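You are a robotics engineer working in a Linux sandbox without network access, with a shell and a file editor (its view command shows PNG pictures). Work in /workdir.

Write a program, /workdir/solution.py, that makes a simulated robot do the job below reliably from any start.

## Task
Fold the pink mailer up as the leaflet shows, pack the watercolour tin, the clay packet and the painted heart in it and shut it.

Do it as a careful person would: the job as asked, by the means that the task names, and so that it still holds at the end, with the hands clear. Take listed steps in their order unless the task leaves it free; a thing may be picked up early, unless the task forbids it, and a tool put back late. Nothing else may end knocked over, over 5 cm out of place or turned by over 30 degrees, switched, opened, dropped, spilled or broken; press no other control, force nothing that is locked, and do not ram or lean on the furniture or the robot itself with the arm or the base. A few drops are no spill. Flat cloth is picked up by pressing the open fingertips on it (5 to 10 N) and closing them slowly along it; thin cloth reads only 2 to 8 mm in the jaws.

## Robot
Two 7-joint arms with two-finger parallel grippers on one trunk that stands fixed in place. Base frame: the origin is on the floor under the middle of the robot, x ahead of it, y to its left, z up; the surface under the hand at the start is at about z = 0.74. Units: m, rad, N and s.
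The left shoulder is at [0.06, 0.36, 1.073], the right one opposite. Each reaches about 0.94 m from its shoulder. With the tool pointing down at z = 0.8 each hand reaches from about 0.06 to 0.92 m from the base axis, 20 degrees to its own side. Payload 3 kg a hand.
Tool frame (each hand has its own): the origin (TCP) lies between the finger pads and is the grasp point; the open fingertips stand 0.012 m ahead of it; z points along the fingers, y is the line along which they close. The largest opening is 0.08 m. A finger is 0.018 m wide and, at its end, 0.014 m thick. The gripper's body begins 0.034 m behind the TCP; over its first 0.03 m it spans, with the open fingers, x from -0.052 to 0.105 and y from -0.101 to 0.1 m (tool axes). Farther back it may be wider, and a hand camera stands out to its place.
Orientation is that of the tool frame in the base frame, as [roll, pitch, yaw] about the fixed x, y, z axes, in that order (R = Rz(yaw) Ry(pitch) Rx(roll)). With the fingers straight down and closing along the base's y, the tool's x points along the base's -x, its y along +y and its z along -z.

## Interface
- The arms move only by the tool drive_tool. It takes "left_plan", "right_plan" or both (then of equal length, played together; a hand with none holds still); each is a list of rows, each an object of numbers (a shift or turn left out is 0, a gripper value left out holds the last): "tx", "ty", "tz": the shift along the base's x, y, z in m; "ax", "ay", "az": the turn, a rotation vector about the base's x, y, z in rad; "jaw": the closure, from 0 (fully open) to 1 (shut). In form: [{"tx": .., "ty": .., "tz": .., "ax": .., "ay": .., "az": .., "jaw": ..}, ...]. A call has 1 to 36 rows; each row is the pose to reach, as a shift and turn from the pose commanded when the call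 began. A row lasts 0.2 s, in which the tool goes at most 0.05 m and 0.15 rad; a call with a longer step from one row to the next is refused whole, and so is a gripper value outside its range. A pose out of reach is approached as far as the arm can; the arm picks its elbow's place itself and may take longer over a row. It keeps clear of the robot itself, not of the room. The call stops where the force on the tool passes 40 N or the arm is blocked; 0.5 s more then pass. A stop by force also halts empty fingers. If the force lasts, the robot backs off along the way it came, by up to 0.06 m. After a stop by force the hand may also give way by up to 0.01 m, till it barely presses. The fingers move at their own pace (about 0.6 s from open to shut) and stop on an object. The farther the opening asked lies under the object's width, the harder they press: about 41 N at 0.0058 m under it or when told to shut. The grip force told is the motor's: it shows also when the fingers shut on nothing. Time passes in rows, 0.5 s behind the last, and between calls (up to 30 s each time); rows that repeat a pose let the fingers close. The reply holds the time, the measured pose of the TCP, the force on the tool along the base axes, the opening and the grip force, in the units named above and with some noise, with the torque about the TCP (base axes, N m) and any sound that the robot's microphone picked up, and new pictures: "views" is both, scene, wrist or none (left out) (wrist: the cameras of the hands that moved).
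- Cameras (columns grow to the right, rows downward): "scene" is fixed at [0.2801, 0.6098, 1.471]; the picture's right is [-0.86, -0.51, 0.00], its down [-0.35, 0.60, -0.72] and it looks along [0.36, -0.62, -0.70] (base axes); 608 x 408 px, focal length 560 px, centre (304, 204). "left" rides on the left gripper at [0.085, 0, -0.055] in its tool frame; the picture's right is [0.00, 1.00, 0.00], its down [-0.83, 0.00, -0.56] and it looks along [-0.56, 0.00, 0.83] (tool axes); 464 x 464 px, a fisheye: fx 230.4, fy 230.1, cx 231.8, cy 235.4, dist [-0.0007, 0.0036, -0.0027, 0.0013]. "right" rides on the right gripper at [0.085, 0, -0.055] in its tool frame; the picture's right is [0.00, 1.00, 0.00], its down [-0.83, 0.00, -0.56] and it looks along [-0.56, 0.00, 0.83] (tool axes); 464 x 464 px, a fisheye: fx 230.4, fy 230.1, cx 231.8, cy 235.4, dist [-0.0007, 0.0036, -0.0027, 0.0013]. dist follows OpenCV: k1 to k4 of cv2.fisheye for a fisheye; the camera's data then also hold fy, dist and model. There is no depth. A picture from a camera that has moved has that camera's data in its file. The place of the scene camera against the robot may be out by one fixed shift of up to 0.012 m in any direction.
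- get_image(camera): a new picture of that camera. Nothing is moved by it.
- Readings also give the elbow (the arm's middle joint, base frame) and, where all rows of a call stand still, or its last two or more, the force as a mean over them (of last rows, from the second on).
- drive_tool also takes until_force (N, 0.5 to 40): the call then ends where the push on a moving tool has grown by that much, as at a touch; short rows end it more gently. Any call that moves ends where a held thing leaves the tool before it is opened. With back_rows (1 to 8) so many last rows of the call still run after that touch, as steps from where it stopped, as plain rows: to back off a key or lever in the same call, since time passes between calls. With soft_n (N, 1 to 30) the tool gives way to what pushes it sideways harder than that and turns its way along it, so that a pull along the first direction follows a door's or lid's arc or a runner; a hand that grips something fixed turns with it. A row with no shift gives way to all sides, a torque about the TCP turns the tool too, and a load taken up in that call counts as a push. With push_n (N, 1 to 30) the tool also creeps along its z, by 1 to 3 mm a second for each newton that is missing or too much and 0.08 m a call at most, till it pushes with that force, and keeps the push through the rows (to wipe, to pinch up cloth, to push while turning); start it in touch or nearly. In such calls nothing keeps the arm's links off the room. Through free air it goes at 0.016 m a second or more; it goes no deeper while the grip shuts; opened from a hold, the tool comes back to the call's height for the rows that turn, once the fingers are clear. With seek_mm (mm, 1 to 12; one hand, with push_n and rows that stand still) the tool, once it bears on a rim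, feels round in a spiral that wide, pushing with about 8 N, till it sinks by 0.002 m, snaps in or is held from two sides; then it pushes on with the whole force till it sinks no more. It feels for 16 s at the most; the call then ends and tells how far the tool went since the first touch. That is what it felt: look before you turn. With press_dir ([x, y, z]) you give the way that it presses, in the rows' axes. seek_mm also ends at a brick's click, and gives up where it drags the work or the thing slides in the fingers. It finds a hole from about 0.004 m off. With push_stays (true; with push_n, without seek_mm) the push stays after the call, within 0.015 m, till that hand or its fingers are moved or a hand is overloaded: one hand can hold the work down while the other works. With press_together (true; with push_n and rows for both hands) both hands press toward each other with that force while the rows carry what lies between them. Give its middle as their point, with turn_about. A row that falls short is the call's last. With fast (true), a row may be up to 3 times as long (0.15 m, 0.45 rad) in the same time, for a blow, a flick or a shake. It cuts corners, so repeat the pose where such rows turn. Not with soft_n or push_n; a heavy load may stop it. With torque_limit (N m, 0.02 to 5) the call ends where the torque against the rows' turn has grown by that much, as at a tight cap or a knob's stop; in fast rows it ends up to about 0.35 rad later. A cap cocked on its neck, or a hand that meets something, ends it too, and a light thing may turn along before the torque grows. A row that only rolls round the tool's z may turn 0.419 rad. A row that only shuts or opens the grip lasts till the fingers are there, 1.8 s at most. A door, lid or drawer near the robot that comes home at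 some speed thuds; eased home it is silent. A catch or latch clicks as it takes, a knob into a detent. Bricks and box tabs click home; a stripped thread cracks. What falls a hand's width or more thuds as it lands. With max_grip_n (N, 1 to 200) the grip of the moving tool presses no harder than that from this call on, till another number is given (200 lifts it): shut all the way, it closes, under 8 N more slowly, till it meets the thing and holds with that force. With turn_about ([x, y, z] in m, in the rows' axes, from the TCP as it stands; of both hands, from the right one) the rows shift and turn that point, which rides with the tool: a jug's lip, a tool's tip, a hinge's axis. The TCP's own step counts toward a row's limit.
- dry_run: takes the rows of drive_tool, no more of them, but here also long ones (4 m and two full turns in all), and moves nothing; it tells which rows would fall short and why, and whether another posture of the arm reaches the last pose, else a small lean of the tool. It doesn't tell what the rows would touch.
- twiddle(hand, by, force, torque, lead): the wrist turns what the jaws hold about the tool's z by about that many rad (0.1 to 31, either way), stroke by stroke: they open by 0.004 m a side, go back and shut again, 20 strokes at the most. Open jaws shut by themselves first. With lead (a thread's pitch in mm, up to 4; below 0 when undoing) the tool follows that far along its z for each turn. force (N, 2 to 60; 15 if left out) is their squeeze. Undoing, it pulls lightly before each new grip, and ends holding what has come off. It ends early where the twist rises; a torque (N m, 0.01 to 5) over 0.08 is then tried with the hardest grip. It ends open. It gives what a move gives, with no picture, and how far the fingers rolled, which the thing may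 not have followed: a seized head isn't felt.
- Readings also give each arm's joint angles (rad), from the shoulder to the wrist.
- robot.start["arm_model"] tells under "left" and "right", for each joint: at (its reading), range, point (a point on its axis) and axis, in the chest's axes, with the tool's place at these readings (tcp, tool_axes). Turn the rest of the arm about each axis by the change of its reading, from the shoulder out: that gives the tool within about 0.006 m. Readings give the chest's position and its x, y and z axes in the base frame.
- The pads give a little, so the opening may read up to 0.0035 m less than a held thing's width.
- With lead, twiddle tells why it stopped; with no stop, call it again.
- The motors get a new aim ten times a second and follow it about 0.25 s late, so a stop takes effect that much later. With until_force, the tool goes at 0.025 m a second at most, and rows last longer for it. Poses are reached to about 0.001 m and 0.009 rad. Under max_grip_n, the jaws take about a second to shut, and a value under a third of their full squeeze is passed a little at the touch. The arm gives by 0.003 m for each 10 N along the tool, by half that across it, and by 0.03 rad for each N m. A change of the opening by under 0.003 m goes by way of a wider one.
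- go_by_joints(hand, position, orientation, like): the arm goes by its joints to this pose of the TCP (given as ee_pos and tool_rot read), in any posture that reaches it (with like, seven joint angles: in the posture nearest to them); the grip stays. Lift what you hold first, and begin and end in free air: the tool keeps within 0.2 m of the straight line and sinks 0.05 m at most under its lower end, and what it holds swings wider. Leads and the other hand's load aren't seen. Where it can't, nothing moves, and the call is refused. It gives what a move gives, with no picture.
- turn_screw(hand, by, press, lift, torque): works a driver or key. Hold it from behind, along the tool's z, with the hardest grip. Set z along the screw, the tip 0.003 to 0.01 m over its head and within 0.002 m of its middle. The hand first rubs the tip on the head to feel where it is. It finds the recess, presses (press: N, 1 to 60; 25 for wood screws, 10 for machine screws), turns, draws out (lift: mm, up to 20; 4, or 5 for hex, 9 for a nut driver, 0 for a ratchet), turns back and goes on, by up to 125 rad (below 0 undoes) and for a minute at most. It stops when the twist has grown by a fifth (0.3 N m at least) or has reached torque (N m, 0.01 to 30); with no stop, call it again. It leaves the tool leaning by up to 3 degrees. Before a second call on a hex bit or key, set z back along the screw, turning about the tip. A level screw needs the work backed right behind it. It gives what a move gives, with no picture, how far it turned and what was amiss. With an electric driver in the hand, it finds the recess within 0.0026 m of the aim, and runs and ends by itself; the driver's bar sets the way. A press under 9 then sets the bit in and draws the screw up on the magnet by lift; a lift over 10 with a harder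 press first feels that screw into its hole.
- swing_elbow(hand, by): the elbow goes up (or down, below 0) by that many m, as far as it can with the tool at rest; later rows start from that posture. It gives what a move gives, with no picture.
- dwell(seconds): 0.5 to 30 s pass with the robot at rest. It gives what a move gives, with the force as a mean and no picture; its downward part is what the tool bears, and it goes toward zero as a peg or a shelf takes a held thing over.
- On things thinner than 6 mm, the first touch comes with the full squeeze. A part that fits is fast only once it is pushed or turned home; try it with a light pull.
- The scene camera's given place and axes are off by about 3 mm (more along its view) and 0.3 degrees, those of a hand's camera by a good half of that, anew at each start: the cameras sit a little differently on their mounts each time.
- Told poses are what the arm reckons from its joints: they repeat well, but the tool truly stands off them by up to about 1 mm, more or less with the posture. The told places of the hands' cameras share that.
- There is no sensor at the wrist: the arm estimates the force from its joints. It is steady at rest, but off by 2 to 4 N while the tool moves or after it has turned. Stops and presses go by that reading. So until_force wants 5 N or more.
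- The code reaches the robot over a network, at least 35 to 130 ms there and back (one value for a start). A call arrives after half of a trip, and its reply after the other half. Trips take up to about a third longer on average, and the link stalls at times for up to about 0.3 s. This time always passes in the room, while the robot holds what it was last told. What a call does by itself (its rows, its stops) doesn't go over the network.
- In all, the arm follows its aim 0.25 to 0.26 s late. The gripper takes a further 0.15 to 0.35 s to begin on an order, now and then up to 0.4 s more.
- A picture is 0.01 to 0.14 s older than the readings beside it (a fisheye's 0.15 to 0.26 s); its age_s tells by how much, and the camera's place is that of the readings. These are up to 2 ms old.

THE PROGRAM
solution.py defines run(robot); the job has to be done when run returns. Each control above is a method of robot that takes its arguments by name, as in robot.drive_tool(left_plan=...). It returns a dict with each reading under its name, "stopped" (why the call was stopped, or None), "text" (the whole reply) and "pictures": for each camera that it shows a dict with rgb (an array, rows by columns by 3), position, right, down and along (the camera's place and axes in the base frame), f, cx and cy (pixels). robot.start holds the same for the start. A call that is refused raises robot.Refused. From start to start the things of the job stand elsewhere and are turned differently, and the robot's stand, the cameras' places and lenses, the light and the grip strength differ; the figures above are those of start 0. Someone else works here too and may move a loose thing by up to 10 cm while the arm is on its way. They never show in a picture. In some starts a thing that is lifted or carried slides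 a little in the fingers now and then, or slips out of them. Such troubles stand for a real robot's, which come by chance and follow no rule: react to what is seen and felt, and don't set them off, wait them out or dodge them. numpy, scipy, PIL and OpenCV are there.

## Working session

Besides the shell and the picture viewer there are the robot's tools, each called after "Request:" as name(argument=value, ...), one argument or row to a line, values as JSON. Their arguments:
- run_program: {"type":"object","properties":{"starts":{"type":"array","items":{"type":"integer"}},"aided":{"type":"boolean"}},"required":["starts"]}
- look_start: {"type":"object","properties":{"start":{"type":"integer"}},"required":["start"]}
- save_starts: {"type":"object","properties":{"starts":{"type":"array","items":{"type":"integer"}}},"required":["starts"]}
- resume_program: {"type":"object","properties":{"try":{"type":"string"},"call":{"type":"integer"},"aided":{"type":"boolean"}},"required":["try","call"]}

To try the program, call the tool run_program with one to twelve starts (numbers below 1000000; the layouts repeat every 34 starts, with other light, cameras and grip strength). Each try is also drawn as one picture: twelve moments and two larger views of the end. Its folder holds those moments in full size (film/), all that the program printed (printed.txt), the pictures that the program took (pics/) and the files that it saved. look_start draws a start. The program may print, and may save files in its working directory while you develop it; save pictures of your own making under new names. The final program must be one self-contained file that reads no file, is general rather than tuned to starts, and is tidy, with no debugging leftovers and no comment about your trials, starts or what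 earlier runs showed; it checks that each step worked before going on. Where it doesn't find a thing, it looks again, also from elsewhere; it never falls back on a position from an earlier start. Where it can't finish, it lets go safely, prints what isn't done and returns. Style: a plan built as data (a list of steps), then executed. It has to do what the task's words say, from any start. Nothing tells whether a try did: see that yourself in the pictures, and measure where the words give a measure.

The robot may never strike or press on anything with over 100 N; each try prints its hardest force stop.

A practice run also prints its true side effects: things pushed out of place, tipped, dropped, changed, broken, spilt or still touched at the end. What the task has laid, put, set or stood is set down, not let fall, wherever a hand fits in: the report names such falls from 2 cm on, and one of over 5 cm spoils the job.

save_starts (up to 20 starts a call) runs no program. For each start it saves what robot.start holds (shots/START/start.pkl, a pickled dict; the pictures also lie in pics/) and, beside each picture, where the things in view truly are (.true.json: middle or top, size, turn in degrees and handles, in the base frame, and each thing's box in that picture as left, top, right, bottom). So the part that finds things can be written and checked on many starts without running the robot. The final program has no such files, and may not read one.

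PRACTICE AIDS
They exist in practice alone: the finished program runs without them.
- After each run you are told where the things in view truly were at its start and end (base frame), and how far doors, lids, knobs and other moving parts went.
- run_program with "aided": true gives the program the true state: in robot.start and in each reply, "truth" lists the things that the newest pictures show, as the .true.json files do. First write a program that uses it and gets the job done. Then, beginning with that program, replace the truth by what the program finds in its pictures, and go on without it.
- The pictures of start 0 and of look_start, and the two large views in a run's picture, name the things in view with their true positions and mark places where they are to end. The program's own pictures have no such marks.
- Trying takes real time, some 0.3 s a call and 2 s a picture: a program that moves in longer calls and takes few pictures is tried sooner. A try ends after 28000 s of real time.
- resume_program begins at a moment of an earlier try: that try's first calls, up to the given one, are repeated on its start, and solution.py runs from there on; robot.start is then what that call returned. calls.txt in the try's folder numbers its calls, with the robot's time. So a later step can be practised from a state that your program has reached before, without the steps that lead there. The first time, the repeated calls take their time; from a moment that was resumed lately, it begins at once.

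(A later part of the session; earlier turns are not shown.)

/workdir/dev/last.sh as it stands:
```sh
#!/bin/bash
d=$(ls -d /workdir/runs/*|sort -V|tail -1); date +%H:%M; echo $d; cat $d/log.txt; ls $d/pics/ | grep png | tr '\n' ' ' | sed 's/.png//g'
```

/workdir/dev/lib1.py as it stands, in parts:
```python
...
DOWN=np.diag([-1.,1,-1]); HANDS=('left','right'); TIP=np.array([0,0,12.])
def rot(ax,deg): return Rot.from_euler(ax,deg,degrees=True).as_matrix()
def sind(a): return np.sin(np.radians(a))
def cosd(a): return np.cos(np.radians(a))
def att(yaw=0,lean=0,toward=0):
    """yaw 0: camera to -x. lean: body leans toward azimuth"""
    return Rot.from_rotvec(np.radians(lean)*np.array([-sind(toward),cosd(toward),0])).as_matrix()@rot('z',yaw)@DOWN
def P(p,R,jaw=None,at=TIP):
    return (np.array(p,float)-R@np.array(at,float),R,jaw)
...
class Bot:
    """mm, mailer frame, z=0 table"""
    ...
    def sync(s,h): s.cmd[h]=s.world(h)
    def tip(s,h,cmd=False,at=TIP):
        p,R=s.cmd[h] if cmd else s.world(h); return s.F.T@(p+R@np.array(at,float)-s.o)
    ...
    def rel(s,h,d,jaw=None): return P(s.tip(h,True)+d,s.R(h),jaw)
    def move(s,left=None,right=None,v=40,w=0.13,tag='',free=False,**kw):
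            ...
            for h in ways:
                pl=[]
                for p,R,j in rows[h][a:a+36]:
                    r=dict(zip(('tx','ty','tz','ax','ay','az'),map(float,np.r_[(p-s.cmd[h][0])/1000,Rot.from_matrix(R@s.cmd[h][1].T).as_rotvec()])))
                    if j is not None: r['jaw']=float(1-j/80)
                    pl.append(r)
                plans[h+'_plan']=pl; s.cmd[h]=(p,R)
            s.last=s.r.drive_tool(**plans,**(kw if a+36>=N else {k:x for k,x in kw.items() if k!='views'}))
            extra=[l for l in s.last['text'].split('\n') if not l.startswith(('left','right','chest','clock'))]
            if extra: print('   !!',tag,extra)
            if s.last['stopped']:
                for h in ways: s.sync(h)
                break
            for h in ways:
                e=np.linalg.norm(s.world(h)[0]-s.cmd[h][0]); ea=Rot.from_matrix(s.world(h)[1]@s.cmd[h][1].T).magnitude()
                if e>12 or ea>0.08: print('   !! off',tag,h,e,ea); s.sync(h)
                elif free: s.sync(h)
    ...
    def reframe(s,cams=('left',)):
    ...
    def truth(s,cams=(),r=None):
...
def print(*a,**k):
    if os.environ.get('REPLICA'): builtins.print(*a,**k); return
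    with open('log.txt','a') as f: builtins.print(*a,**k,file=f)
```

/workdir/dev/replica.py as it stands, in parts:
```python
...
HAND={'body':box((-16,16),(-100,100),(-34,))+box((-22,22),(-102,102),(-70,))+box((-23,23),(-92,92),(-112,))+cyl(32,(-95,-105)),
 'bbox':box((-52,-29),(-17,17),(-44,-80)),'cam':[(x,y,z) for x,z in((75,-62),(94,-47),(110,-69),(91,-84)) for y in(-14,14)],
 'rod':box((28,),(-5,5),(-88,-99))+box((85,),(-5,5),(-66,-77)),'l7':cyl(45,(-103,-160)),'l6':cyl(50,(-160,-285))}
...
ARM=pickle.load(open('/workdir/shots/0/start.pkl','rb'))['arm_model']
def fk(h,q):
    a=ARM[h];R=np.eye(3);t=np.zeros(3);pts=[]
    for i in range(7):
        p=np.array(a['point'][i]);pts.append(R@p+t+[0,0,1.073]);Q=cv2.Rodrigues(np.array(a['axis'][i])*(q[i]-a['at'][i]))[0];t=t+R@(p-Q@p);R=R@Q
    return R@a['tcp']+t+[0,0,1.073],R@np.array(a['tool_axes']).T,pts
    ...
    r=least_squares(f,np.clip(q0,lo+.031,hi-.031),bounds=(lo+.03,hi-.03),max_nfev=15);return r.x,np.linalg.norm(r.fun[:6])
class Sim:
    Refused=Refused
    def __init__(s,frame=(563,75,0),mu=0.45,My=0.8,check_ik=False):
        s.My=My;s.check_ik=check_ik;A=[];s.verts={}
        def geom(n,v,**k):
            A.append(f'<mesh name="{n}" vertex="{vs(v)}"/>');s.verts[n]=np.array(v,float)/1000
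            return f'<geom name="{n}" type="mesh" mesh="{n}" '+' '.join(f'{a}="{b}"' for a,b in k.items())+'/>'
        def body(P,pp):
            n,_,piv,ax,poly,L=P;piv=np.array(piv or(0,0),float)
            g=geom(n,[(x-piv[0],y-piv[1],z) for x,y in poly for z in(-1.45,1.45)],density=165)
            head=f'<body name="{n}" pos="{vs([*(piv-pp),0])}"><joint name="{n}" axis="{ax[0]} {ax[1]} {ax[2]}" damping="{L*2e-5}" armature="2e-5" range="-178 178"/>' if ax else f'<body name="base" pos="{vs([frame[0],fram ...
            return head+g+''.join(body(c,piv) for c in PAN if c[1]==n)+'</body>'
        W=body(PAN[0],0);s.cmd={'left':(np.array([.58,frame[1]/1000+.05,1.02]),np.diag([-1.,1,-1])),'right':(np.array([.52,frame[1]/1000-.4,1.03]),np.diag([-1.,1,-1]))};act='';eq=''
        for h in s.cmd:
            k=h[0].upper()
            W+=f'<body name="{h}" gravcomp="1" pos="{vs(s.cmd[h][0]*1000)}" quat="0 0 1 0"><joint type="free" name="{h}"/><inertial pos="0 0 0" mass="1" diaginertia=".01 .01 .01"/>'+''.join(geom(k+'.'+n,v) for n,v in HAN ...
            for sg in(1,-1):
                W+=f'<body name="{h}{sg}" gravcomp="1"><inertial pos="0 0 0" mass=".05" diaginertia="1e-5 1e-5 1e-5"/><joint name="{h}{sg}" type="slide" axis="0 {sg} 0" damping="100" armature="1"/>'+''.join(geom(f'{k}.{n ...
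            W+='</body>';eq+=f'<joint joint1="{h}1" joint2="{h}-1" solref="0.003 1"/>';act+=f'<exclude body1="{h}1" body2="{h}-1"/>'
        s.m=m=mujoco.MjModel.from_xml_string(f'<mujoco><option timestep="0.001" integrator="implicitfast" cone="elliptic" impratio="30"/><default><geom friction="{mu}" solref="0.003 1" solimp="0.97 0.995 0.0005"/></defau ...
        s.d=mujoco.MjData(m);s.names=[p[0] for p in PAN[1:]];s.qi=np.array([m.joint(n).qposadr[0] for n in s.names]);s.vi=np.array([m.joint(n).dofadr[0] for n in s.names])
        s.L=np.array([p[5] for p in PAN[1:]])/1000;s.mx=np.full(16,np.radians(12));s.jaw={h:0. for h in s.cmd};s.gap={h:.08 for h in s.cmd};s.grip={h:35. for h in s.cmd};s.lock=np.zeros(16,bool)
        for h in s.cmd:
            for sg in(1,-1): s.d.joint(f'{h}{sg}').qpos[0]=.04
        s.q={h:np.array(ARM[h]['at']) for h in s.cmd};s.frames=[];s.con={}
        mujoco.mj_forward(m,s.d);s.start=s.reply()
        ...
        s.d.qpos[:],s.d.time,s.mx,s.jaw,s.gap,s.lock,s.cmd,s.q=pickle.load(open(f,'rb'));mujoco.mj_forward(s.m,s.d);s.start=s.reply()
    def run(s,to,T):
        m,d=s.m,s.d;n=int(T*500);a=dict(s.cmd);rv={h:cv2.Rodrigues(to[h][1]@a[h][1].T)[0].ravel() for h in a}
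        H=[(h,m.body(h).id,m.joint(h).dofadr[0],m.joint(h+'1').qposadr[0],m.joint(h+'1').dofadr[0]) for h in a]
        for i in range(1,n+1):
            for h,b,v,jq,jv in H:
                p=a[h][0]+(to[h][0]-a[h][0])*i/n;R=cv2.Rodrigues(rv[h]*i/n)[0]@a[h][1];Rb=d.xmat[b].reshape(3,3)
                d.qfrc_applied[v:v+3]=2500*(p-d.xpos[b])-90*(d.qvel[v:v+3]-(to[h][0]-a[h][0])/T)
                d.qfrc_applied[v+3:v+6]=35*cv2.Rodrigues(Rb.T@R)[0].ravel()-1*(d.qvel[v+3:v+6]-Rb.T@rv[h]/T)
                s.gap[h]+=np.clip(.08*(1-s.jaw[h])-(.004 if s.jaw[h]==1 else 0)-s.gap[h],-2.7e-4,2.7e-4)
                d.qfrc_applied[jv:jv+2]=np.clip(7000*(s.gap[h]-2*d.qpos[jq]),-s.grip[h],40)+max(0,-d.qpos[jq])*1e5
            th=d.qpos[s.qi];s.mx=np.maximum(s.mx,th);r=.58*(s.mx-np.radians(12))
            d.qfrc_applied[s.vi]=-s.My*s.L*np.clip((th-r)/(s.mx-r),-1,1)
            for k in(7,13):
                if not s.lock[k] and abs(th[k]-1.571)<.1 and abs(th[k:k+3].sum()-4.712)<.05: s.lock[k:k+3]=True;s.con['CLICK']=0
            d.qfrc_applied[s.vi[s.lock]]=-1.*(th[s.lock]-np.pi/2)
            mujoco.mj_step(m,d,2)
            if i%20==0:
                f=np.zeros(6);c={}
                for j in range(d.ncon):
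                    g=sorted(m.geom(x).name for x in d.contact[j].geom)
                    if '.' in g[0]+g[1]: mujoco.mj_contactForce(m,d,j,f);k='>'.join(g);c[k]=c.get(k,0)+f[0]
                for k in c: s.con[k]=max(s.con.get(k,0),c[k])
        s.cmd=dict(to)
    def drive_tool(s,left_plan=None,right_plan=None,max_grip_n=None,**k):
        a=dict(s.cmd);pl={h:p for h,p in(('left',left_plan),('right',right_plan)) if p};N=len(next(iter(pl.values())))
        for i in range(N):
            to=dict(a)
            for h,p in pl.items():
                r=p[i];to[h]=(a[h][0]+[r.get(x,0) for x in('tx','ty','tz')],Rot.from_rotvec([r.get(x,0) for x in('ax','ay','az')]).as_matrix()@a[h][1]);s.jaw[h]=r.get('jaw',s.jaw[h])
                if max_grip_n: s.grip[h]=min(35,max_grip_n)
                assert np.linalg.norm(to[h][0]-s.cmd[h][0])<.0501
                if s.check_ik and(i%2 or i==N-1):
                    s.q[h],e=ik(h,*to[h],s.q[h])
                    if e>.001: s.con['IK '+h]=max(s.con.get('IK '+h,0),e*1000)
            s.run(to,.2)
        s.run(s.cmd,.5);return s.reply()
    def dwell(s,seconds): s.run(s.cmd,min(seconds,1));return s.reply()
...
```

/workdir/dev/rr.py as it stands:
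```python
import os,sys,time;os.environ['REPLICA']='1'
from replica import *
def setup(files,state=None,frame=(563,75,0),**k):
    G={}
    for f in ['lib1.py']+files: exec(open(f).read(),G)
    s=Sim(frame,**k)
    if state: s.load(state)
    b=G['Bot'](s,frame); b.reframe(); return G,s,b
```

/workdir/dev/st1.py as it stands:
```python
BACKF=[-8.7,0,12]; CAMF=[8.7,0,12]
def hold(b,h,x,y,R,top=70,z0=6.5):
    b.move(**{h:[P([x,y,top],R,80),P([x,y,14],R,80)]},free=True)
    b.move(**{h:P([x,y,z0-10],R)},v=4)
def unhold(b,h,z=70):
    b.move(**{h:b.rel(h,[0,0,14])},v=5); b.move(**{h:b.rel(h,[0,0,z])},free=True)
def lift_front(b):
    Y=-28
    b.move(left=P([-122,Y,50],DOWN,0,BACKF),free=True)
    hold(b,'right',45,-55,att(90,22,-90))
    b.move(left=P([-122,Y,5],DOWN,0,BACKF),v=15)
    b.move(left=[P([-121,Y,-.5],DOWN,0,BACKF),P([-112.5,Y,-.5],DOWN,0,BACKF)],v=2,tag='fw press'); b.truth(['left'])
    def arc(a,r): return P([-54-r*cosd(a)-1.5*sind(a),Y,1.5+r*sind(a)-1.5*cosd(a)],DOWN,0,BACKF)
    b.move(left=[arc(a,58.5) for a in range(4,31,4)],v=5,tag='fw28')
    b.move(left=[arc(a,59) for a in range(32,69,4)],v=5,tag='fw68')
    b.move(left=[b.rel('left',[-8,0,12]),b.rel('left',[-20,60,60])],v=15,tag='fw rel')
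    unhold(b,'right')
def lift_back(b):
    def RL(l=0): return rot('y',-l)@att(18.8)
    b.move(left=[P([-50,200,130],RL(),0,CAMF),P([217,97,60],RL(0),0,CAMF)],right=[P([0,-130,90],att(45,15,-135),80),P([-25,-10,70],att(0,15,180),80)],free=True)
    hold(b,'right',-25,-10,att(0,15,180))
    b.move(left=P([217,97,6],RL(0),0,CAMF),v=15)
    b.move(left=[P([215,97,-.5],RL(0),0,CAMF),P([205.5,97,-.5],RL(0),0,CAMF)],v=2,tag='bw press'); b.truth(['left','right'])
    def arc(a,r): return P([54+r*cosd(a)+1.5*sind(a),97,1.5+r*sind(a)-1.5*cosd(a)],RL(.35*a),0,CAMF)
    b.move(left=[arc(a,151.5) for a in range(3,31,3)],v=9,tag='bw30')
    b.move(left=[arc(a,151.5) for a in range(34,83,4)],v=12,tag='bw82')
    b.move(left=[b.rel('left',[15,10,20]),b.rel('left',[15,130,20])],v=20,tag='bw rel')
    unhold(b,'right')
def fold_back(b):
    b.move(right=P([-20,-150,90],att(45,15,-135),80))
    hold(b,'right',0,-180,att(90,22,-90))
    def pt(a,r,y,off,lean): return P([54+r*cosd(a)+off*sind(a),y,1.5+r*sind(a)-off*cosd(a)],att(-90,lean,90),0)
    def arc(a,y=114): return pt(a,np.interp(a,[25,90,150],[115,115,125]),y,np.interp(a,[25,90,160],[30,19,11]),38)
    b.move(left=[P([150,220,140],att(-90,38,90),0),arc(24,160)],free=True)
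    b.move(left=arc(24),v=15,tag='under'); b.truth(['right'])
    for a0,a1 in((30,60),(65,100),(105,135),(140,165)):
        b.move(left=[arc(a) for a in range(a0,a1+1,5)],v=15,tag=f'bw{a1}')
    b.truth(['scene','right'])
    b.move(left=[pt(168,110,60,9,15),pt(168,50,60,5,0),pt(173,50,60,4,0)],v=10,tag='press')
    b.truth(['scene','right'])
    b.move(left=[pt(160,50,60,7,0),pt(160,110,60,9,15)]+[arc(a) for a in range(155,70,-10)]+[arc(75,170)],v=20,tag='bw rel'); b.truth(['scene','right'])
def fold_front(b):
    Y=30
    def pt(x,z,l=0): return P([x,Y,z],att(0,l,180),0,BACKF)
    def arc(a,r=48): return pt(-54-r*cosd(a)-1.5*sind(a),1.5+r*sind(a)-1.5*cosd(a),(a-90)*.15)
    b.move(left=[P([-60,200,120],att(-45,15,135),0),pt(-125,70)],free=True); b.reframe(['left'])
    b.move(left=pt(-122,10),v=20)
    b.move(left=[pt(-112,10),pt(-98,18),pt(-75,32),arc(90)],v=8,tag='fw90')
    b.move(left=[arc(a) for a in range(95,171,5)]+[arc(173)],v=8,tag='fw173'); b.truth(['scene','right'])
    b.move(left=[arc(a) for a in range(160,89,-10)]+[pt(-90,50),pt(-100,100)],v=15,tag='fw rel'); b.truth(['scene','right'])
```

Request:
run_program(
  starts=[0],
  aided=true,
)

```text
start 0: the program crashed; ended at 12 s after 5 calls; force stops 0; side effects: gift box is still touched; gift box back is still touched; picture: runs/009_start0/film.png
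truly, at the start (base frame, m): pink mailer middle [0.563, 0.075, 0.741], turned -90.0 degrees; watercolour tin middle [0.635, -0.308, 0.754], turned -91.0 degrees; pink mailer inside top [0.567, 0.075, 0.743], turned -90.0 degrees; clay packet middle [0.55, -0.301, 0.754], turned -100.0 degrees; painted heart middle [0.465, -0.294, 0.754], turned -85.0 degrees; pink mailer back wall middle [0.649, 0.075, 0.741], turned to -0.0 degrees (shut 90.0, open 0.0); pink mailer left outer wall middle [0.563, 0.195, 0.741], turned to -0.0 degrees (shut 90.0, open 0.0); pink mailer left back ear middle [0.647, 0.184, 0.741], turned to 0.0 degrees (shut 90.0, open 0.0); pink mailer left wall top middle [0.563, 0.23, 0.741], turned to 0.0 degrees (shut 90.0, open 0.0); pink mailer front wall middle [0.478, 0.075, 0.741], turned to 0.0 degrees (shut 90.0, open 0.0); pink mailer left front ear middle [0.479, 0.184, 0.741], turned to -0.0 degrees (shut 90.0, open 0.0); gift board middle [0.55, -0.301, 0.743], turned -95.0 degrees; pink mailer lid middle [0.732, 0.075, 0.741], turned to -0.0 degrees (shut 90.0, open 0.0); pink mailer left lid wing middle [0.733, 0.175, 0.741], turned to 0.0 degrees (shut 90.0, open 0.0); pink mailer left inner wall middle [0.563, 0.264, 0.741], turned to 0.0 degrees (shut 90.0, open 0.0); pink mailer right back ear middle [0.647, -0.034, 0.741], turned to 0.0 degrees (shut 90.0, open 0.0)
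truly, at the end (base frame, m): pink mailer middle [0.563, 0.075, 0.741], turned -90.0 degrees; watercolour tin middle [0.635, -0.308, 0.754], turned -91.0 degrees; pink mailer inside top [0.567, 0.075, 0.743], turned -90.0 degrees; clay packet middle [0.55, -0.301, 0.754], turned -100.0 degrees; painted heart middle [0.465, -0.294, 0.754], turned -85.0 degrees; pink mailer front wall middle [0.478, 0.075, 0.742], turned to 0.0 degrees (shut 90.0, open 0.0); pink mailer right back ear middle [0.647, -0.034, 0.741], turned to 0.0 degrees (shut 90.0, open 0.0); pink mailer back wall middle [0.649, 0.075, 0.741], turned to -0.0 degrees (shut 90.0, open 0.0); pink mailer right outer wall middle [0.563, -0.045, 0.741], turned to 0.0 degrees (shut 90.0, open 0.0); pink mailer right front ear middle [0.479, -0.034, 0.742], turned to 0.0 degrees (shut 90.0, open 0.0); pink mailer right wall top middle [0.563, -0.08, 0.742], turned to -0.0 degrees (shut 90.0, open 0.0); pink mailer right lid wing middle [0.733, -0.025, 0.742], turned to 0.0 degrees (shut 90.0, open 0.0); pink mailer right inner wall middle [0.563, -0.114, 0.742], turned to -0.0 degrees (shut 90.0, open 0.0); pink mailer lid middle [0.733, 0.075, 0.741], turned to 0.0 degrees (shut 90.0, open 0.0); pink mailer left front ear middle [0.479, 0.184, 0.742], turned to -0.0 degrees (shut 90.0, open 0.0); pink mailer left back ear middle [0.647, 0.184, 0.741], turned to 0.0 degrees (shut 90.0, open 0.0)
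truly, parts that move: pink mailer back wall turns from 90 (shut) to 0 (open) degrees: -0 at the start, -0 to -0 on the way, -0 at the end; pink mailer left outer wall turns from 90 (shut) to 0 (open) degrees: -0 at the start, -0 to -0 on the way, -0 at the end; pink mailer left back ear turns from 90 (shut) to 0 (open) degrees: 0 at the start, 0 to 0 on the way, 0 at the end; pink mailer left wall top turns from 90 (shut) to 0 (open) degrees: 0 at the start, 0 to 0 on the way, 0 at the end; pink mailer front wall turns from 90 (shut) to 0 (open) degrees: 0 at the start, 0 to 0 on the way, 0 at the end; pink mailer left front ear turns from 90 (shut) to 0 (open) degrees: -0 at the start, -0 to -0 on the way, -0 at the end; pink mailer lid turns from 90 (shut) to 0 (open) degrees: -0 at the start, -0 to -0 on the way, 0 at the end; pink mailer left lid wing turns from 90 (shut) to 0 (open) degrees: 0 at the start, 0 to 0 on the way, 0 at the end
Traceback (most recent call last):
  File "solution.py", line 140, in run
    lift_front(b); b.reframe(); lift_back(b); b.reframe(['right']); fold_back(b); fold_front(b)
    ~~~~~~~~~~^^^
  File "solution.py", line 99, in lift_front
    b.move(left=[P([-121,Y,-.5],DOWN,0,BACKF),P([-112.5,Y,-.5],DOWN,0,BACKF)],v=2,tag='fw press'); b.truth(['left'])
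    ~~~~~~^^^^^^^^^^^^^^^^^^^^^^^^^^^^^^^^^^^^^^^^^^^^^^^^^^^^^^^^^^^^^^^^^^^^^^^^^^^^^^^^^^^^^^^
  File "solution.py", line 60, in move
    if tag: s.show(tag,ways); s.truth()
            ~~~~~~^^^^^^^^^^
  File "solution.py", line 73, in show
    if hasattr(s.r,'snap'): s.r.snap(tag)
                            ~~~~~~~~^^^^^
TypeError: Robot.__getattr__.<locals>.call() takes 0 positional arguments but 1 was given
```

```bash
/workdir/dev/last.sh
```

```text
21:48
/workdir/runs/009_start0
     frame [563.  75.] 0.0
000_left 000_right 000_scene 
```

```bash
cd /workdir/dev; sed -i "s/if hasattr(s.r,'snap')/if os.environ.get('REPLICA')/" lib1.py ../solution.py
```

```text
(no output)
```

Request:
run_program(
  starts=[0],
  aided=true,
)

```text
start 0: the program ran to its end; ended at 91 s after 53 calls; force stops 0; side effects: gift box right inner is still touched; picture: runs/010_start0/film.png
truly, at the start (base frame, m): pink mailer middle [0.563, 0.075, 0.741], turned -90.0 degrees; watercolour tin middle [0.635, -0.308, 0.754], turned -91.0 degrees; pink mailer inside top [0.567, 0.075, 0.743], turned -90.0 degrees; clay packet middle [0.55, -0.301, 0.754], turned -100.0 degrees; painted heart middle [0.465, -0.294, 0.754], turned -85.0 degrees; pink mailer back wall middle [0.649, 0.075, 0.741], turned to -0.0 degrees (shut 90.0, open 0.0); pink mailer left outer wall middle [0.563, 0.195, 0.741], turned to -0.0 degrees (shut 90.0, open 0.0); pink mailer left back ear middle [0.647, 0.184, 0.741], turned to 0.0 degrees (shut 90.0, open 0.0); pink mailer left wall top middle [0.563, 0.23, 0.741], turned to 0.0 degrees (shut 90.0, open 0.0); pink mailer front wall middle [0.478, 0.075, 0.741], turned to 0.0 degrees (shut 90.0, open 0.0);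 pink mailer left front ear middle [0.479, 0.184, 0.741], turned to -0.0 degrees (shut 90.0, open 0.0); gift board middle [0.55, -0.301, 0.743], turned -95.0 degrees; pink mailer lid middle [0.732, 0.075, 0.741], turned to -0.0 degrees (shut 90.0, open 0.0); pink mailer left lid wing middle [0.733, 0.175, 0.741], turned to 0.0 degrees (shut 90.0, open 0.0); pink mailer left inner wall middle [0.563, 0.264, 0.741], turned to 0.0 degrees (shut 90.0, open 0.0); pink mailer right back ear middle [0.647, -0.034, 0.741], turned to 0.0 degrees (shut 90.0, open 0.0)
truly, at the end (base frame, m): pink mailer middle [0.563, 0.076, 0.742], turned -90.0 degrees; pink mailer inside top [0.567, 0.076, 0.743], turned -90.0 degrees; clay packet middle [0.55, -0.301, 0.754], turned -100.0 degrees; painted heart middle [0.465, -0.294, 0.754], turned -85.0 degrees; pink mailer right inner wall middle [0.564, -0.113, 0.741], turned to 0.6 degrees (shut 90.0, open 0.0); pink mailer right wall top middle [0.564, -0.079, 0.741], turned to -0.6 degrees (shut 90.0, open 0.0); pink mailer right outer wall middle [0.564, -0.044, 0.741], turned to -0.0 degrees (shut 90.0, open 0.0); pink mailer right back ear middle [0.645, -0.032, 0.754], turned to 0.5 degrees (shut 90.0, open 0.0); pink mailer right front ear middle [0.48, -0.033, 0.742], turned to 1.3 degrees (shut 90.0, open 0.0); pink mailer front wall middle [0.478, 0.076, 0.742], turned to 0.0 degrees (shut 90.0, open 0.0); pink mailer left front ear middle [0.479, 0.185, 0.742], turned to 0.0 degrees (shut 90.0, open 0.0); pink mailer left outer wall middle [0.563, 0.196, 0.742], turned to 0.6 degrees (shut 90.0, open 0.0); pink mailer right lid wing middle [0.723, -0.023, 0.79], turned to 0.1 degrees (shut 90.0, open 0.0); gift board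 middle [0.55, -0.301, 0.743], turned -95.0 degrees; pink mailer left wall top middle [0.563, 0.231, 0.742], turned to 1.2 degrees (shut 90.0, open 0.0); pink mailer back wall middle [0.646, 0.076, 0.755], turned to 24.9 degrees (shut 90.0, open 0.0)
truly, parts that move: pink mailer back wall turns from 90 (shut) to 0 (open) degrees: -0 at the start, -0 to 32.7 on the way, 24.9 at the end; pink mailer left outer wall turns from 90 (shut) to 0 (open) degrees: -0 at the start, -1.1 to 0.6 on the way, 0.6 at the end; pink mailer left back ear turns from 90 (shut) to 0 (open) degrees: 0 at the start, 0 to 0 on the way, 0 at the end; pink mailer left wall top turns from 90 (shut) to 0 (open) degrees: 0 at the start, -0.1 to 1.2 on the way, 1.2 at the end; pink mailer front wall turns from 90 (shut) to 0 (open) degrees: 0 at the start, 0 to 0 on the way, 0 at the end; pink mailer left front ear turns from 90 (shut) to 0 (open) degrees: -0 at the start, -0 to 0.1 on the way, 0 at the end; pink mailer lid turns from 90 (shut) to 0 (open) degrees: -0 at the start, -1.3 to 13.5 on the way, -0.3 at the end; pink mailer left lid wing turns from 90 (shut) to 0 (open) degrees: 0 at the start, -4 to 4.1 on the way, -3.4 at the end
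```

```bash
/workdir/dev/last.sh
```

```text
21:52
/workdir/runs/010_start0
     frame [563.  75.] 0.0
fw press t=11.5 | l e[-6.8  0.2  0.8] F[-2  1  3] g0.0
   !! off fw28 left 26.331407658632504 0.0025886633801335103
fw28 t=12.8 | l e[0. 0. 0.] F[-1  0  0] g0.0
   !! off fw68 left 65.90296846586362 0.0020813923092721297
fw68 t=13.7 | l e[0. 0. 0.] F[0 0 0] g0.0
fw rel t=15.7 | l e[-0.6 -0.9  0.2] F[-1  1  0] g0.0
     frame [563.  75.] 0.0
bw press t=29.2 | l e[2.4 1.3 1.6] F[8 0 0] g0.0
bw30 t=32.3 | l e[0.5 1.6 1.5] F[6 2 1] g0.0
     T  BW=21 LID=14 LW=4
bw82 t=35.5 | l e[-0.5  0.1  0.1] F[-1  0  0] g0.0
     T  LW=1
bw rel t=38.0 | l e[-0.8  0.   1.1] F[-1 -1  1] g0.0
     T  LID=-1
     frame [562.8  76. ] 0.0
under t=53.7 | l e[ 0.5  0.2 -1.2] F[-4 -1  0] g0.0
     T [0 0 4 0 2] BW=28 RO=2 RFE=2 LW=-4
     T [0 0 4 0 2] 
bw60 t=56.6 | l e[ 1.  -1.3 -0.4] F[-4  1 -1] g0.0
     T [ 0 -2 24  0 11] BW=33 RO=5 RT=3 RI=3 LW=-2
bw100 t=59.1 | l e[ 0.8 -1.1 -0.5] F[-4  0  0] g0.0
     T  BW=25 RO=-0 RT=-0 LI=1 RI=1 LW=-3
bw135 t=61.9 | l e[ 0.8 -0.7 -0.9] F[-4  0  0] g0.0
bw165 t=63.7 | l e[ 0.9  0.1 -0.6] F[-3 -1  1] g0.0
press t=67.7 | l e[ 1.  -0.9 -1.3] F[-4  0  0] g0.0
bw rel t=74.2 | l e[ 0.8 -1.  -0.8] F[-4 -2  0] g0.0
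     frame [563.2  76. ] 0.0
fw90 t=83.0 | l e[-0.3 -0.   0.2] F[-1  1  0] g0.0
fw173 t=87.0 | l e[ 0.1  0.3 -0.4] F[-1  0  0] g0.0
fw rel t=91.0 | l e[ 0.3  0.2 -0.5] F[ 0  1 -1] g0.0
000_left 000_right 000_scene 008_left 015_left 023_left 024_right 031_right 040_right 046_scene 047_right 049_scene 050_right 053_scene 054_right 056_left 062_scene 063_right 065_scene 066_right 
```

```bash
cd /workdir/dev; python3 - <<'E'
s=open('lib1.py').read()
s=s.replace("if not l.startswith(('left','right','chest','clock'))]","if not l.startswith(('left_','right_','chest','clock','left joints allow','right joints allow'))]")
open('lib1.py','w').write(s)
E
cat lib1.py st1.py - > ../solution.py <<'E'
def run(robot):
    b=Bot(robot); b.reframe(())
    def probe(h,d,n=36):
        d=np.array(d)/1000
        r=robot.dry_run(**{h+'_plan':[dict(tx=d[0]*i,ty=d[1]*i,tz=d[2]*i) for i in range(1,n+1)]})
        print(b.tip(h),d*1000,r['text'][:420])
    b.move(left=P([-180,-28,40],DOWN,0),free=True)
    b.move(right=P([45,-55,46],att(90,22,-90),80),free=True)
    probe('left',[3,0,0])
    b.move(left=P([-110,-28,40],DOWN,0),v=5,tag='x'); print(b.last['text'], b.tip('left')); b.sync('left')
    b.move(left=P([-180,-28,40],DOWN,0),free=True)
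    b.move(left=P([-180,150,40],DOWN,0),free=True)
    b.move(left=P([45,190,46],DOWN,0),free=True); probe('left',[0,-4,0])
    b.move(left=P([45,150,46],att(-90,22,90),0),free=True); probe('left',[0,-5,0])
    b.move(right=P([45,-95,46],DOWN,80),left=P([45,200,46],DOWN,0),free=True); probe('left',[0,-4,0])
E
```

```text
(no output)
```

Request:
run_program(
  starts=[0],
  aided=true,
)

```text
start 0: the program ran to its end; ended at 20 s after 12 calls; force stops 0; side effects: none; picture: runs/011_start0/film.png
truly, at the start (base frame, m): pink mailer middle [0.563, 0.075, 0.741], turned -90.0 degrees; watercolour tin middle [0.635, -0.308, 0.754], turned -91.0 degrees; pink mailer inside top [0.567, 0.075, 0.743], turned -90.0 degrees; clay packet middle [0.55, -0.301, 0.754], turned -100.0 degrees; painted heart middle [0.465, -0.294, 0.754], turned -85.0 degrees; pink mailer back wall middle [0.649, 0.075, 0.741], turned to -0.0 degrees (shut 90.0, open 0.0); pink mailer left outer wall middle [0.563, 0.195, 0.741], turned to -0.0 degrees (shut 90.0, open 0.0); pink mailer left back ear middle [0.647, 0.184, 0.741], turned to 0.0 degrees (shut 90.0, open 0.0); pink mailer left wall top middle [0.563, 0.23, 0.741], turned to 0.0 degrees (shut 90.0, open 0.0); pink mailer front wall middle [0.478, 0.075, 0.741], turned to 0.0 degrees (shut 90.0, open 0.0); pink mailer left front ear middle [0.479, 0.184, 0.741], turned to -0.0 degrees (shut 90.0, open 0.0); gift board middle [0.55, -0.301, 0.743], turned -95.0 degrees; pink mailer lid middle [0.732, 0.075, 0.741], turned to -0.0 degrees (shut 90.0, open 0.0); pink mailer left lid wing middle [0.733, 0.175, 0.741], turned to 0.0 degrees (shut 90.0, open 0.0); pink mailer left inner wall middle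 [0.563, 0.264, 0.741], turned to 0.0 degrees (shut 90.0, open 0.0); pink mailer right back ear middle [0.647, -0.034, 0.741], turned to 0.0 degrees (shut 90.0, open 0.0)
truly, at the end (base frame, m): pink mailer middle [0.563, 0.075, 0.741], turned -90.0 degrees; watercolour tin middle [0.635, -0.308, 0.754], turned -91.0 degrees; pink mailer inside top [0.567, 0.075, 0.743], turned -90.0 degrees; clay packet middle [0.55, -0.301, 0.754], turned -100.0 degrees; painted heart middle [0.465, -0.294, 0.754], turned -85.0 degrees; pink mailer right back ear middle [0.647, -0.034, 0.741], turned to 0.0 degrees (shut 90.0, open 0.0); pink mailer left inner wall middle [0.563, 0.264, 0.741], turned to 0.0 degrees (shut 90.0, open 0.0); pink mailer right outer wall middle [0.563, -0.045, 0.741], turned to -0.0 degrees (shut 90.0, open 0.0); pink mailer left wall top middle [0.563, 0.23, 0.741], turned to 0.0 degrees (shut 90.0, open 0.0); pink mailer right wall top middle [0.563, -0.08, 0.741], turned to 0.0 degrees (shut 90.0, open 0.0); pink mailer left outer wall middle [0.563, 0.195, 0.741], turned to -0.0 degrees (shut 90.0, open 0.0); pink mailer left back ear middle [0.647, 0.184, 0.741], turned to 0.0 degrees (shut 90.0, open 0.0); pink mailer back wall middle [0.649, 0.075, 0.741], turned to -0.0 degrees (shut 90.0, open 0.0); pink mailer right inner wall middle [0.563, -0.114, 0.741], turned to 0.0 degrees (shut 90.0, open 0.0); pink mailer right lid wing middle [0.733, -0.025, 0.741], turned to 0.0 degrees (shut 90.0, open 0.0); pink mailer right front ear middle [0.479, -0.034, 0.741], turned to -0.0 degrees (shut 90.0, open 0.0)
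truly, parts that move: pink mailer back wall turns from 90 (shut) to 0 (open) degrees: -0 at the start, -0 to -0 on the way, -0 at the end; pink mailer left outer wall turns from 90 (shut) to 0 (open) degrees: -0 at the start, -0 to -0 on the way, -0 at the end; pink mailer left back ear turns from 90 (shut) to 0 (open) degrees: 0 at the start, 0 to 0 on the way, 0 at the end; pink mailer left wall top turns from 90 (shut) to 0 (open) degrees: 0 at the start, 0 to 0 on the way, 0 at the end; pink mailer front wall turns from 90 (shut) to 0 (open) degrees: 0 at the start, 0 to 0 on the way, 0 at the end; pink mailer left front ear turns from 90 (shut) to 0 (open) degrees: -0 at the start, -0 to -0 on the way, -0 at the end; pink mailer lid turns from 90 (shut) to 0 (open) degrees: -0 at the start, -0 to -0 on the way, -0 at the end; pink mailer left lid wing turns from 90 (shut) to 0 (open) degrees: 0 at the start, 0 to 0 on the way, 0 at the end
```

```bash
/workdir/dev/last.sh
```

```text
21:54
/workdir/runs/011_start0
     frame [563.  75.] 0.0
[-180.1  -28.    40.3] [3. 0. 0.] left hand would fall short: row 15, 16, 17, 18, 19, 20, 21, 22, 23, 24, 25, 26, 27, 28, 29, 30, 31, 32, 33, 34, 35, 36 (row 15: the arm would meet the other arm; short by 0.005 m and 0.0 rad; no clear posture reaches the last pose from here; it does with the tool turned by [-0.262, 0.0, 0.0] rad about the base axes)
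   !! x ['left hand out of reach, approached as far as the arm can: row 10 (row 10: the arm would meet the other arm; short by 0.006 m and 0.0 rad)']
   !! off x left 29.900209029369712 0.0025886633801335103
x t=8.3 | l e[0. 0. 0.] F[ 0 -1  0] g0.0
clock: 8.3
left_ee_pos: [0.4231, 0.0469, 0.7919]
left_tool_rot: [-3.142, -0.002, -3.14]
left_force: [0.2, -0.8, 0.2]
left_moment: [0.03, 0.16, 0.11]
left_finger_gap: 0.0
left_grasp_force: 28.4
left_joint angles: [0.545, 0.377, 0.14, 2.443, -0.159, 0.33, 0.827]
left_elbow: [0.2189, 0.2502, 1.3369]
left hand out of reach, approached as far as the arm can: row 10 (row 10: the arm would meet the other arm; short by 0.006 m and 0.0 rad)
right_ee_pos: [0.6079, 0.0147, 0.7969]
right_tool_rot: [3.141, 0.388, -1.571]
right_force: [0.6, -1.6, -1.9]
right_moment: [0.0, -0.2, 0.04]
right_finger_gap: 0.08
right_grasp_force: 0.1
right_joint angles: [0.18, 0.745, 0.405, 1.89, 0.202, 0.377, -1.292]
right_elbow: [0.3199, -0.2801, 1.2542]
left joints allow a turn about the tool's z of: [1.047, 0.0]
chest position: [0.0001, -0.0, 1.073]
chest axes: [[1.0, 0.0, 0.0], [0.0, 1.0, 0.0], [0.0, 0.0, 1.0]] [-139.9  -28.    39.9]
[ 45.8 189.5  46.3] [ 0. -4.  0.] every row is in reach
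[ 45.1 149.8  46. ] [ 0. -5.  0.] every row is in reach
[ 44.1 200.   46. ] [ 0. -4.  0.] every row is in reach
000_left 000_right 000_scene 
```

```bash
cd /workdir/dev; python3 - <<'E'
s=open('replica.py').read()
a=s.index("def fk(h,q):");e=s.index("class Sim:")
s=s[:a]+'''for a in ARM.values():
    for k in ('point','axis','at','range','tool_axes'): a[k]=np.array(a[k],float)
def fk(h,q):
    a=ARM[h];R=np.eye(3);t=np.array([0,0,1.073]);pts=[];ax=[]
    for i in range(7):
        p=a['point'][i];pts.append(R@p+t);ax.append(R@a['axis'][i]);Q=cv2.Rodrigues(a['axis'][i]*(q[i]-a['at'][i]))[0];t=t+R@(p-Q@p);R=R@Q
    return R@a['tcp']+t,R@a['tool_axes'].T,np.array(pts),np.array(ax)
def ik(h,p,R,q):
    lo,hi=ARM[h]['range'].T;q=q.copy()
    for it in range(25):
        pp,RR,pts,ax=fk(h,q);e=np.r_[p-pp,.3*cv2.Rodrigues(R@RR.T)[0].ravel()]
        if np.linalg.norm(e)<3e-4 and it>1: break
        J=np.r_[np.cross(ax,pp-pts).T,.3*ax.T];Ji=J.T@np.linalg.inv(J@J.T+2e-4*np.eye(6))
        n=.1*(np.maximum(lo+.3-q,0)-np.maximum(q-hi+.3,0));n[2]-=.02*q[2]
        q=np.clip(q+np.clip(Ji@e+(n-Ji@J@n)*(it<6),-.2,.2),lo,hi)
    return q,np.linalg.norm(e)
def balls(h,q):
    p,R,P,A=fk(h,q);z=R[:,2];w=P[5];f=(P[3]-w)/np.linalg.norm(P[3]-w);g=A[4]*np.sign(A[4]@f)
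    caps=[(p-.135*z,p-.245*z,.05),(w-.005*A[5],w+.075*A[5],.058),(w+.085*A[5],w+.07*A[5]+.15*g,.04),(w+.17*g,w+.36*g,.062),(P[3]-.05*A[3],P[3]+.05*A[3],.07)]
    return np.array([[*(a+(b-a)*t),r] for a,b,r in caps for t in np.linspace(0,1,6)])
def hull_pts(V):
    V=np.array(V,float)/1000;H=ConvexHull(V);return np.unique(np.round(np.concatenate([V[H.simplices[:,i]]*t+V[H.simplices[:,i-1]]*(1-t) for i in range(3) for t in np.linspace(0,1,9)]),3),axis=0),np.unique(H.equations.round(4),axis=0)
HP={n:hull_pts(v) for n,v in HAND.items()};ALLP=np.concatenate([v[0] for v in HP.values()])
def clearance(q,cmd):
    B={h:balls(h,q[h]) for h in q};L,Rr=B['left'],B['right'];W={h:ALLP@cmd[h][1].T+cmd[h][0] for h in q}
    arm=(np.linalg.norm(L[:,None,:3]-Rr[None,:,:3],axis=2)-L[:,3,None]-Rr[None,:,3]).min();hand=1
    for h,o in(('left','right'),('right','left')):
        arm=min(arm,(np.linalg.norm(W[h][::5,None]-B[o][None,:18,:3],axis=2)-B[o][:18,3]).min())
        X=(W[h]-cmd[o][0])@cmd[o][1];hand=min(hand,*[(X@e[:,:3].T+e[:,3]).max(1).min() for _,e in HP.values()])
    return arm*1000,hand*1000,min(min(W[h][:,2].min(),(B[h][:,2]-B[h][:,3]).min()) for h in q)*1000-740
'''+s[e:]
s=s.replace("""                if s.check_ik and(i%2 or i==N-1):
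                    s.q[h],e=ik(h,*to[h],s.q[h])
                    if e>.001: s.con['IK '+h]=max(s.con.get('IK '+h,0),e*1000)
""","""                s.q[h],e=ik(h,*to[h],s.q[h]);lo,hi=ARM[h]['range'].T;mg=np.minimum(s.q[h]-lo,hi-s.q[h]);mg[3]=min(mg[3],s.q[h][3]-.65)
                if e>.001: s.con['IK '+h]=max(s.con.get('IK '+h,0),e*1000)
                if mg.min()<.08: k=f'lim{mg.argmin()+1} '+h;s.con[k]=min(s.con.get(k,99),mg.min()*100)
            for k,x,lim in zip(('ARM','HAND','LOW'),clearance(s.q,to),(25,10,6)):
                if x<lim: s.con[k]=min(s.con.get(k,99),x)
""")
s=s.replace("check_ik=False):\n        s.My=My;s.check_ik=check_ik","kin=False):\n        s.My=My;s.kin=kin")
s=s.replace("""    def run(s,to,T):
""","""    def run(s,to,T):
        if s.kin:
            for h in to: s.d.joint(h).qpos[:]=np.r_[to[h][0],Rot.from_matrix(to[h][1]).as_quat(scalar_first=True)]
            s.cmd=dict(to);s.d.time+=T;mujoco.mj_kinematics(s.m,s.d);return
""")
open('replica.py','w').write(s)
s=open('st1.py').read()
a=s.index("def lift_front");e=s.index("def fold_front")
s=s[:a]+'''def lift_front(b):
    Y=0;G=26
    b.move(left=P([-122,Y,50],DOWN,G,BACKF),free=True)
    hold(b,'right',65,-35,att(-90,38,-90),z0=9)
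    b.move(left=P([-122,Y,5],DOWN,G,BACKF),v=15)
    b.move(left=[P([-121,Y,-1],DOWN,G,BACKF),P([-112.5,Y,-1],DOWN,G,BACKF)],v=2,tag='fw press'); b.truth(['left'])
    def arc(a,r): return P([-54-r*cosd(a)-1.5*sind(a),Y,1.5+r*sind(a)-1.5*cosd(a)],DOWN,G,BACKF)
    b.move(left=[arc(a,58.5) for a in range(4,31,4)],v=5,tag='fw28')
    b.move(left=[arc(a,58.5) for a in range(32,49,4)],v=5,tag='fw48')
    b.move(left=[arc(a,58.5) for a in range(52,73,4)],v=5,tag='fw72')
    b.move(left=[b.rel('left',[-8,0,12]),b.rel('left',[-20,60,60])],v=15,tag='fw rel')
    unhold(b,'right')
def lift_back(b):
    def RL(l=0): return rot('y',-l)@att(18.8)
    b.move(left=[P([-50,200,130],RL(),0,CAMF),P([217,97,60],RL(),0,CAMF)],right=[P([20,-130,90],att(-45,20,-110),80),P([-25,-10,70],att(0,15,180),80)],free=True)
    hold(b,'right',-25,-10,att(0,15,180))
    b.move(left=P([217,97,6],RL(),0,CAMF),v=15)
    b.move(left=[P([215,97,-1],RL(),0,CAMF),P([205.5,97,-1],RL(),0,CAMF)],v=2,tag='bw press'); b.truth(['right'])
    def arc(a,r): return P([54+r*cosd(a)+1.5*sind(a),97,1.5+r*sind(a)-1.5*cosd(a)],RL(.45*a),0,CAMF)
    b.move(left=[arc(a,151.5) for a in range(3,31,3)],v=9,tag='bw30')
    b.move(left=[arc(a,151.5) for a in range(33,55,3)],v=9,tag='bw54')
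    b.move(left=[b.rel('left',[15,10,10]),b.rel('left',[15,130,30])],v=20,tag='bw rel')
    def arc(a,y=130):
        R=att(90,np.interp(a,[15,50],[47,60]),90)
        return P([54+128*cosd(a)+1.5*sind(a),y,1.5+128*sind(a)-1.5*cosd(a)],R,0,[9,18,-12])
    b.move(left=[P([190,190,100],att(90,47,90),0),arc(14,165)],free=True)
    b.move(left=arc(14),v=8,tag='under')
    for a0,a1 in((20,60),(65,105)):
        b.move(left=[arc(a) for a in range(a0,a1+1,5)],v=15,tag=f'bw{a1}')
    b.move(left=[arc(a) for a in range(95,34,-10)]+[arc(35,180),P([150,200,160],att(60,30,90),0)],v=30,tag='bw rel2')
    unhold(b,'right')
def fold_back(b):
    b.move(right=P([-20,-150,90],att(45,15,-135),80))
    hold(b,'right',0,-175,att(90,15,-90))
    def pt(x,z,l=0,y=30): return P([x,y,z],att(0,l,180),0,CAMF)
    def arc(a,r=203): return pt(54+r*cosd(a)+1.5*sind(a),1.5+r*sind(a)-1.5*cosd(a))
    def edge(a): return pt(54+226*cosd(a)+2,226*sind(a)-25,np.interp(a,[40,80],[12,0]))
    b.move(left=[pt(170,230,12,120),pt(235,205,15),pt(256,135,15)],free=True,tag='behind')
    b.move(left=[edge(a) for a in range(40,91,5)],v=20,tag='bw90')
    b.move(left=[arc(a) for a in range(95,136,5)],v=20,tag='bw135')
    b.move(left=[arc(a) for a in range(140,176,5)]+[arc(178.5)],v=20,tag='bw178'); b.truth(['scene','right'])
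    b.last=b.r.dwell(seconds=8)
    b.move(left=[arc(a) for a in range(170,89,-10)]+[edge(80),edge(70),pt(130,260),pt(0,260,0,200)],v=40,tag='bw rel'); b.truth(['scene','right'])
'''+s[e:].replace("[P([-60,200,120],att(-45,15,135),0),pt(-125,70)]","[P([-120,120,200],DOWN,0),pt(-125,70)]")
open('st1.py','w').write(s)
E
cat >> rr.py <<'E'
EXT=[(563,75,0),(504,108,-12),(580,110,2),(580,260,4),(556,313,-8),(523,320,9),(510,267,11)]
def kin(files,fs,frames=EXT):
    for fr in frames:
        import io,contextlib
        o=io.StringIO()
        with contextlib.redirect_stdout(o):
            G,s,b=setup(files,frame=fr,kin=True)
            for f in fs: print('!!>'+f); exec(f,G,{'b':b})
        print(fr,' '.join(l.strip()[2:].replace("['C ","[").replace("']","]") for l in o.getvalue().split('\n') if '!!' in l))
E
time python3 - <<'E'
from rr import *
qL=np.array([0.545, 0.377, 0.14, 2.443, -0.159, 0.33, 0.827]);qR=np.array([0.18, 0.745, 0.405, 1.89, 0.202, 0.377, -1.292])
print(clearance({'left':qL,'right':qR},{'left':fk('left',qL)[:2],'right':fk('right',qR)[:2]}))
kin(['st1.py'],['lift_front(b)','lift_back(b)','fold_back(b)','fold_front(b)'])
E
```

```text
(np.float64(-4.617432730368874), np.float64(30.46082661447456), np.float64(65.14278010590294))
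(563, 75, 0) >lift_front(b)  fw72 [ARM 9]  fw rel [ARM 12] >lift_back(b) >fold_back(b) >fold_front(b)
(504, 108, -12) >lift_front(b)  fw72 [ARM 10]  fw rel [ARM 14] >lift_back(b) >fold_back(b) >fold_front(b)
(580, 110, 2) >lift_front(b)  fw72 [ARM 7]  fw rel [ARM 10] >lift_back(b) >fold_back(b) >fold_front(b)
(580, 260, 4) >lift_front(b)  fw48 [ARM 13]  fw72 [ARM -8]  fw rel [ARM -9] >lift_back(b) >fold_back(b) >fold_front(b)
(556, 313, -8) >lift_front(b)   [ARM 24]  fw28 [ARM 23]  fw48 [ARM 7]  fw72 [ARM -8]  fw rel [ARM -8] >lift_back(b)   [ARM 22]   [ARM 22]   [lim4 right 0]  bw54 [ARM 8]  bw rel [ARM 18]   [lim4 right 3] >fold_back(b) >fold_front(b)
(523, 320, 9) >lift_front(b)  fw48 [ARM 10]  fw72 [ARM -10]  fw rel [ARM -10] >lift_back(b)  bw54 [ARM 24] >fold_back(b) >fold_front(b)
(510, 267, 11) >lift_front(b)  fw48 [ARM 19]  fw72 [ARM -2]  fw rel [ARM -2] >lift_back(b) >fold_back(b) >fold_front(b)   [lim4 left 5]
real	0m15.673s
user	0m13.133s
sys	0m0.179s
```

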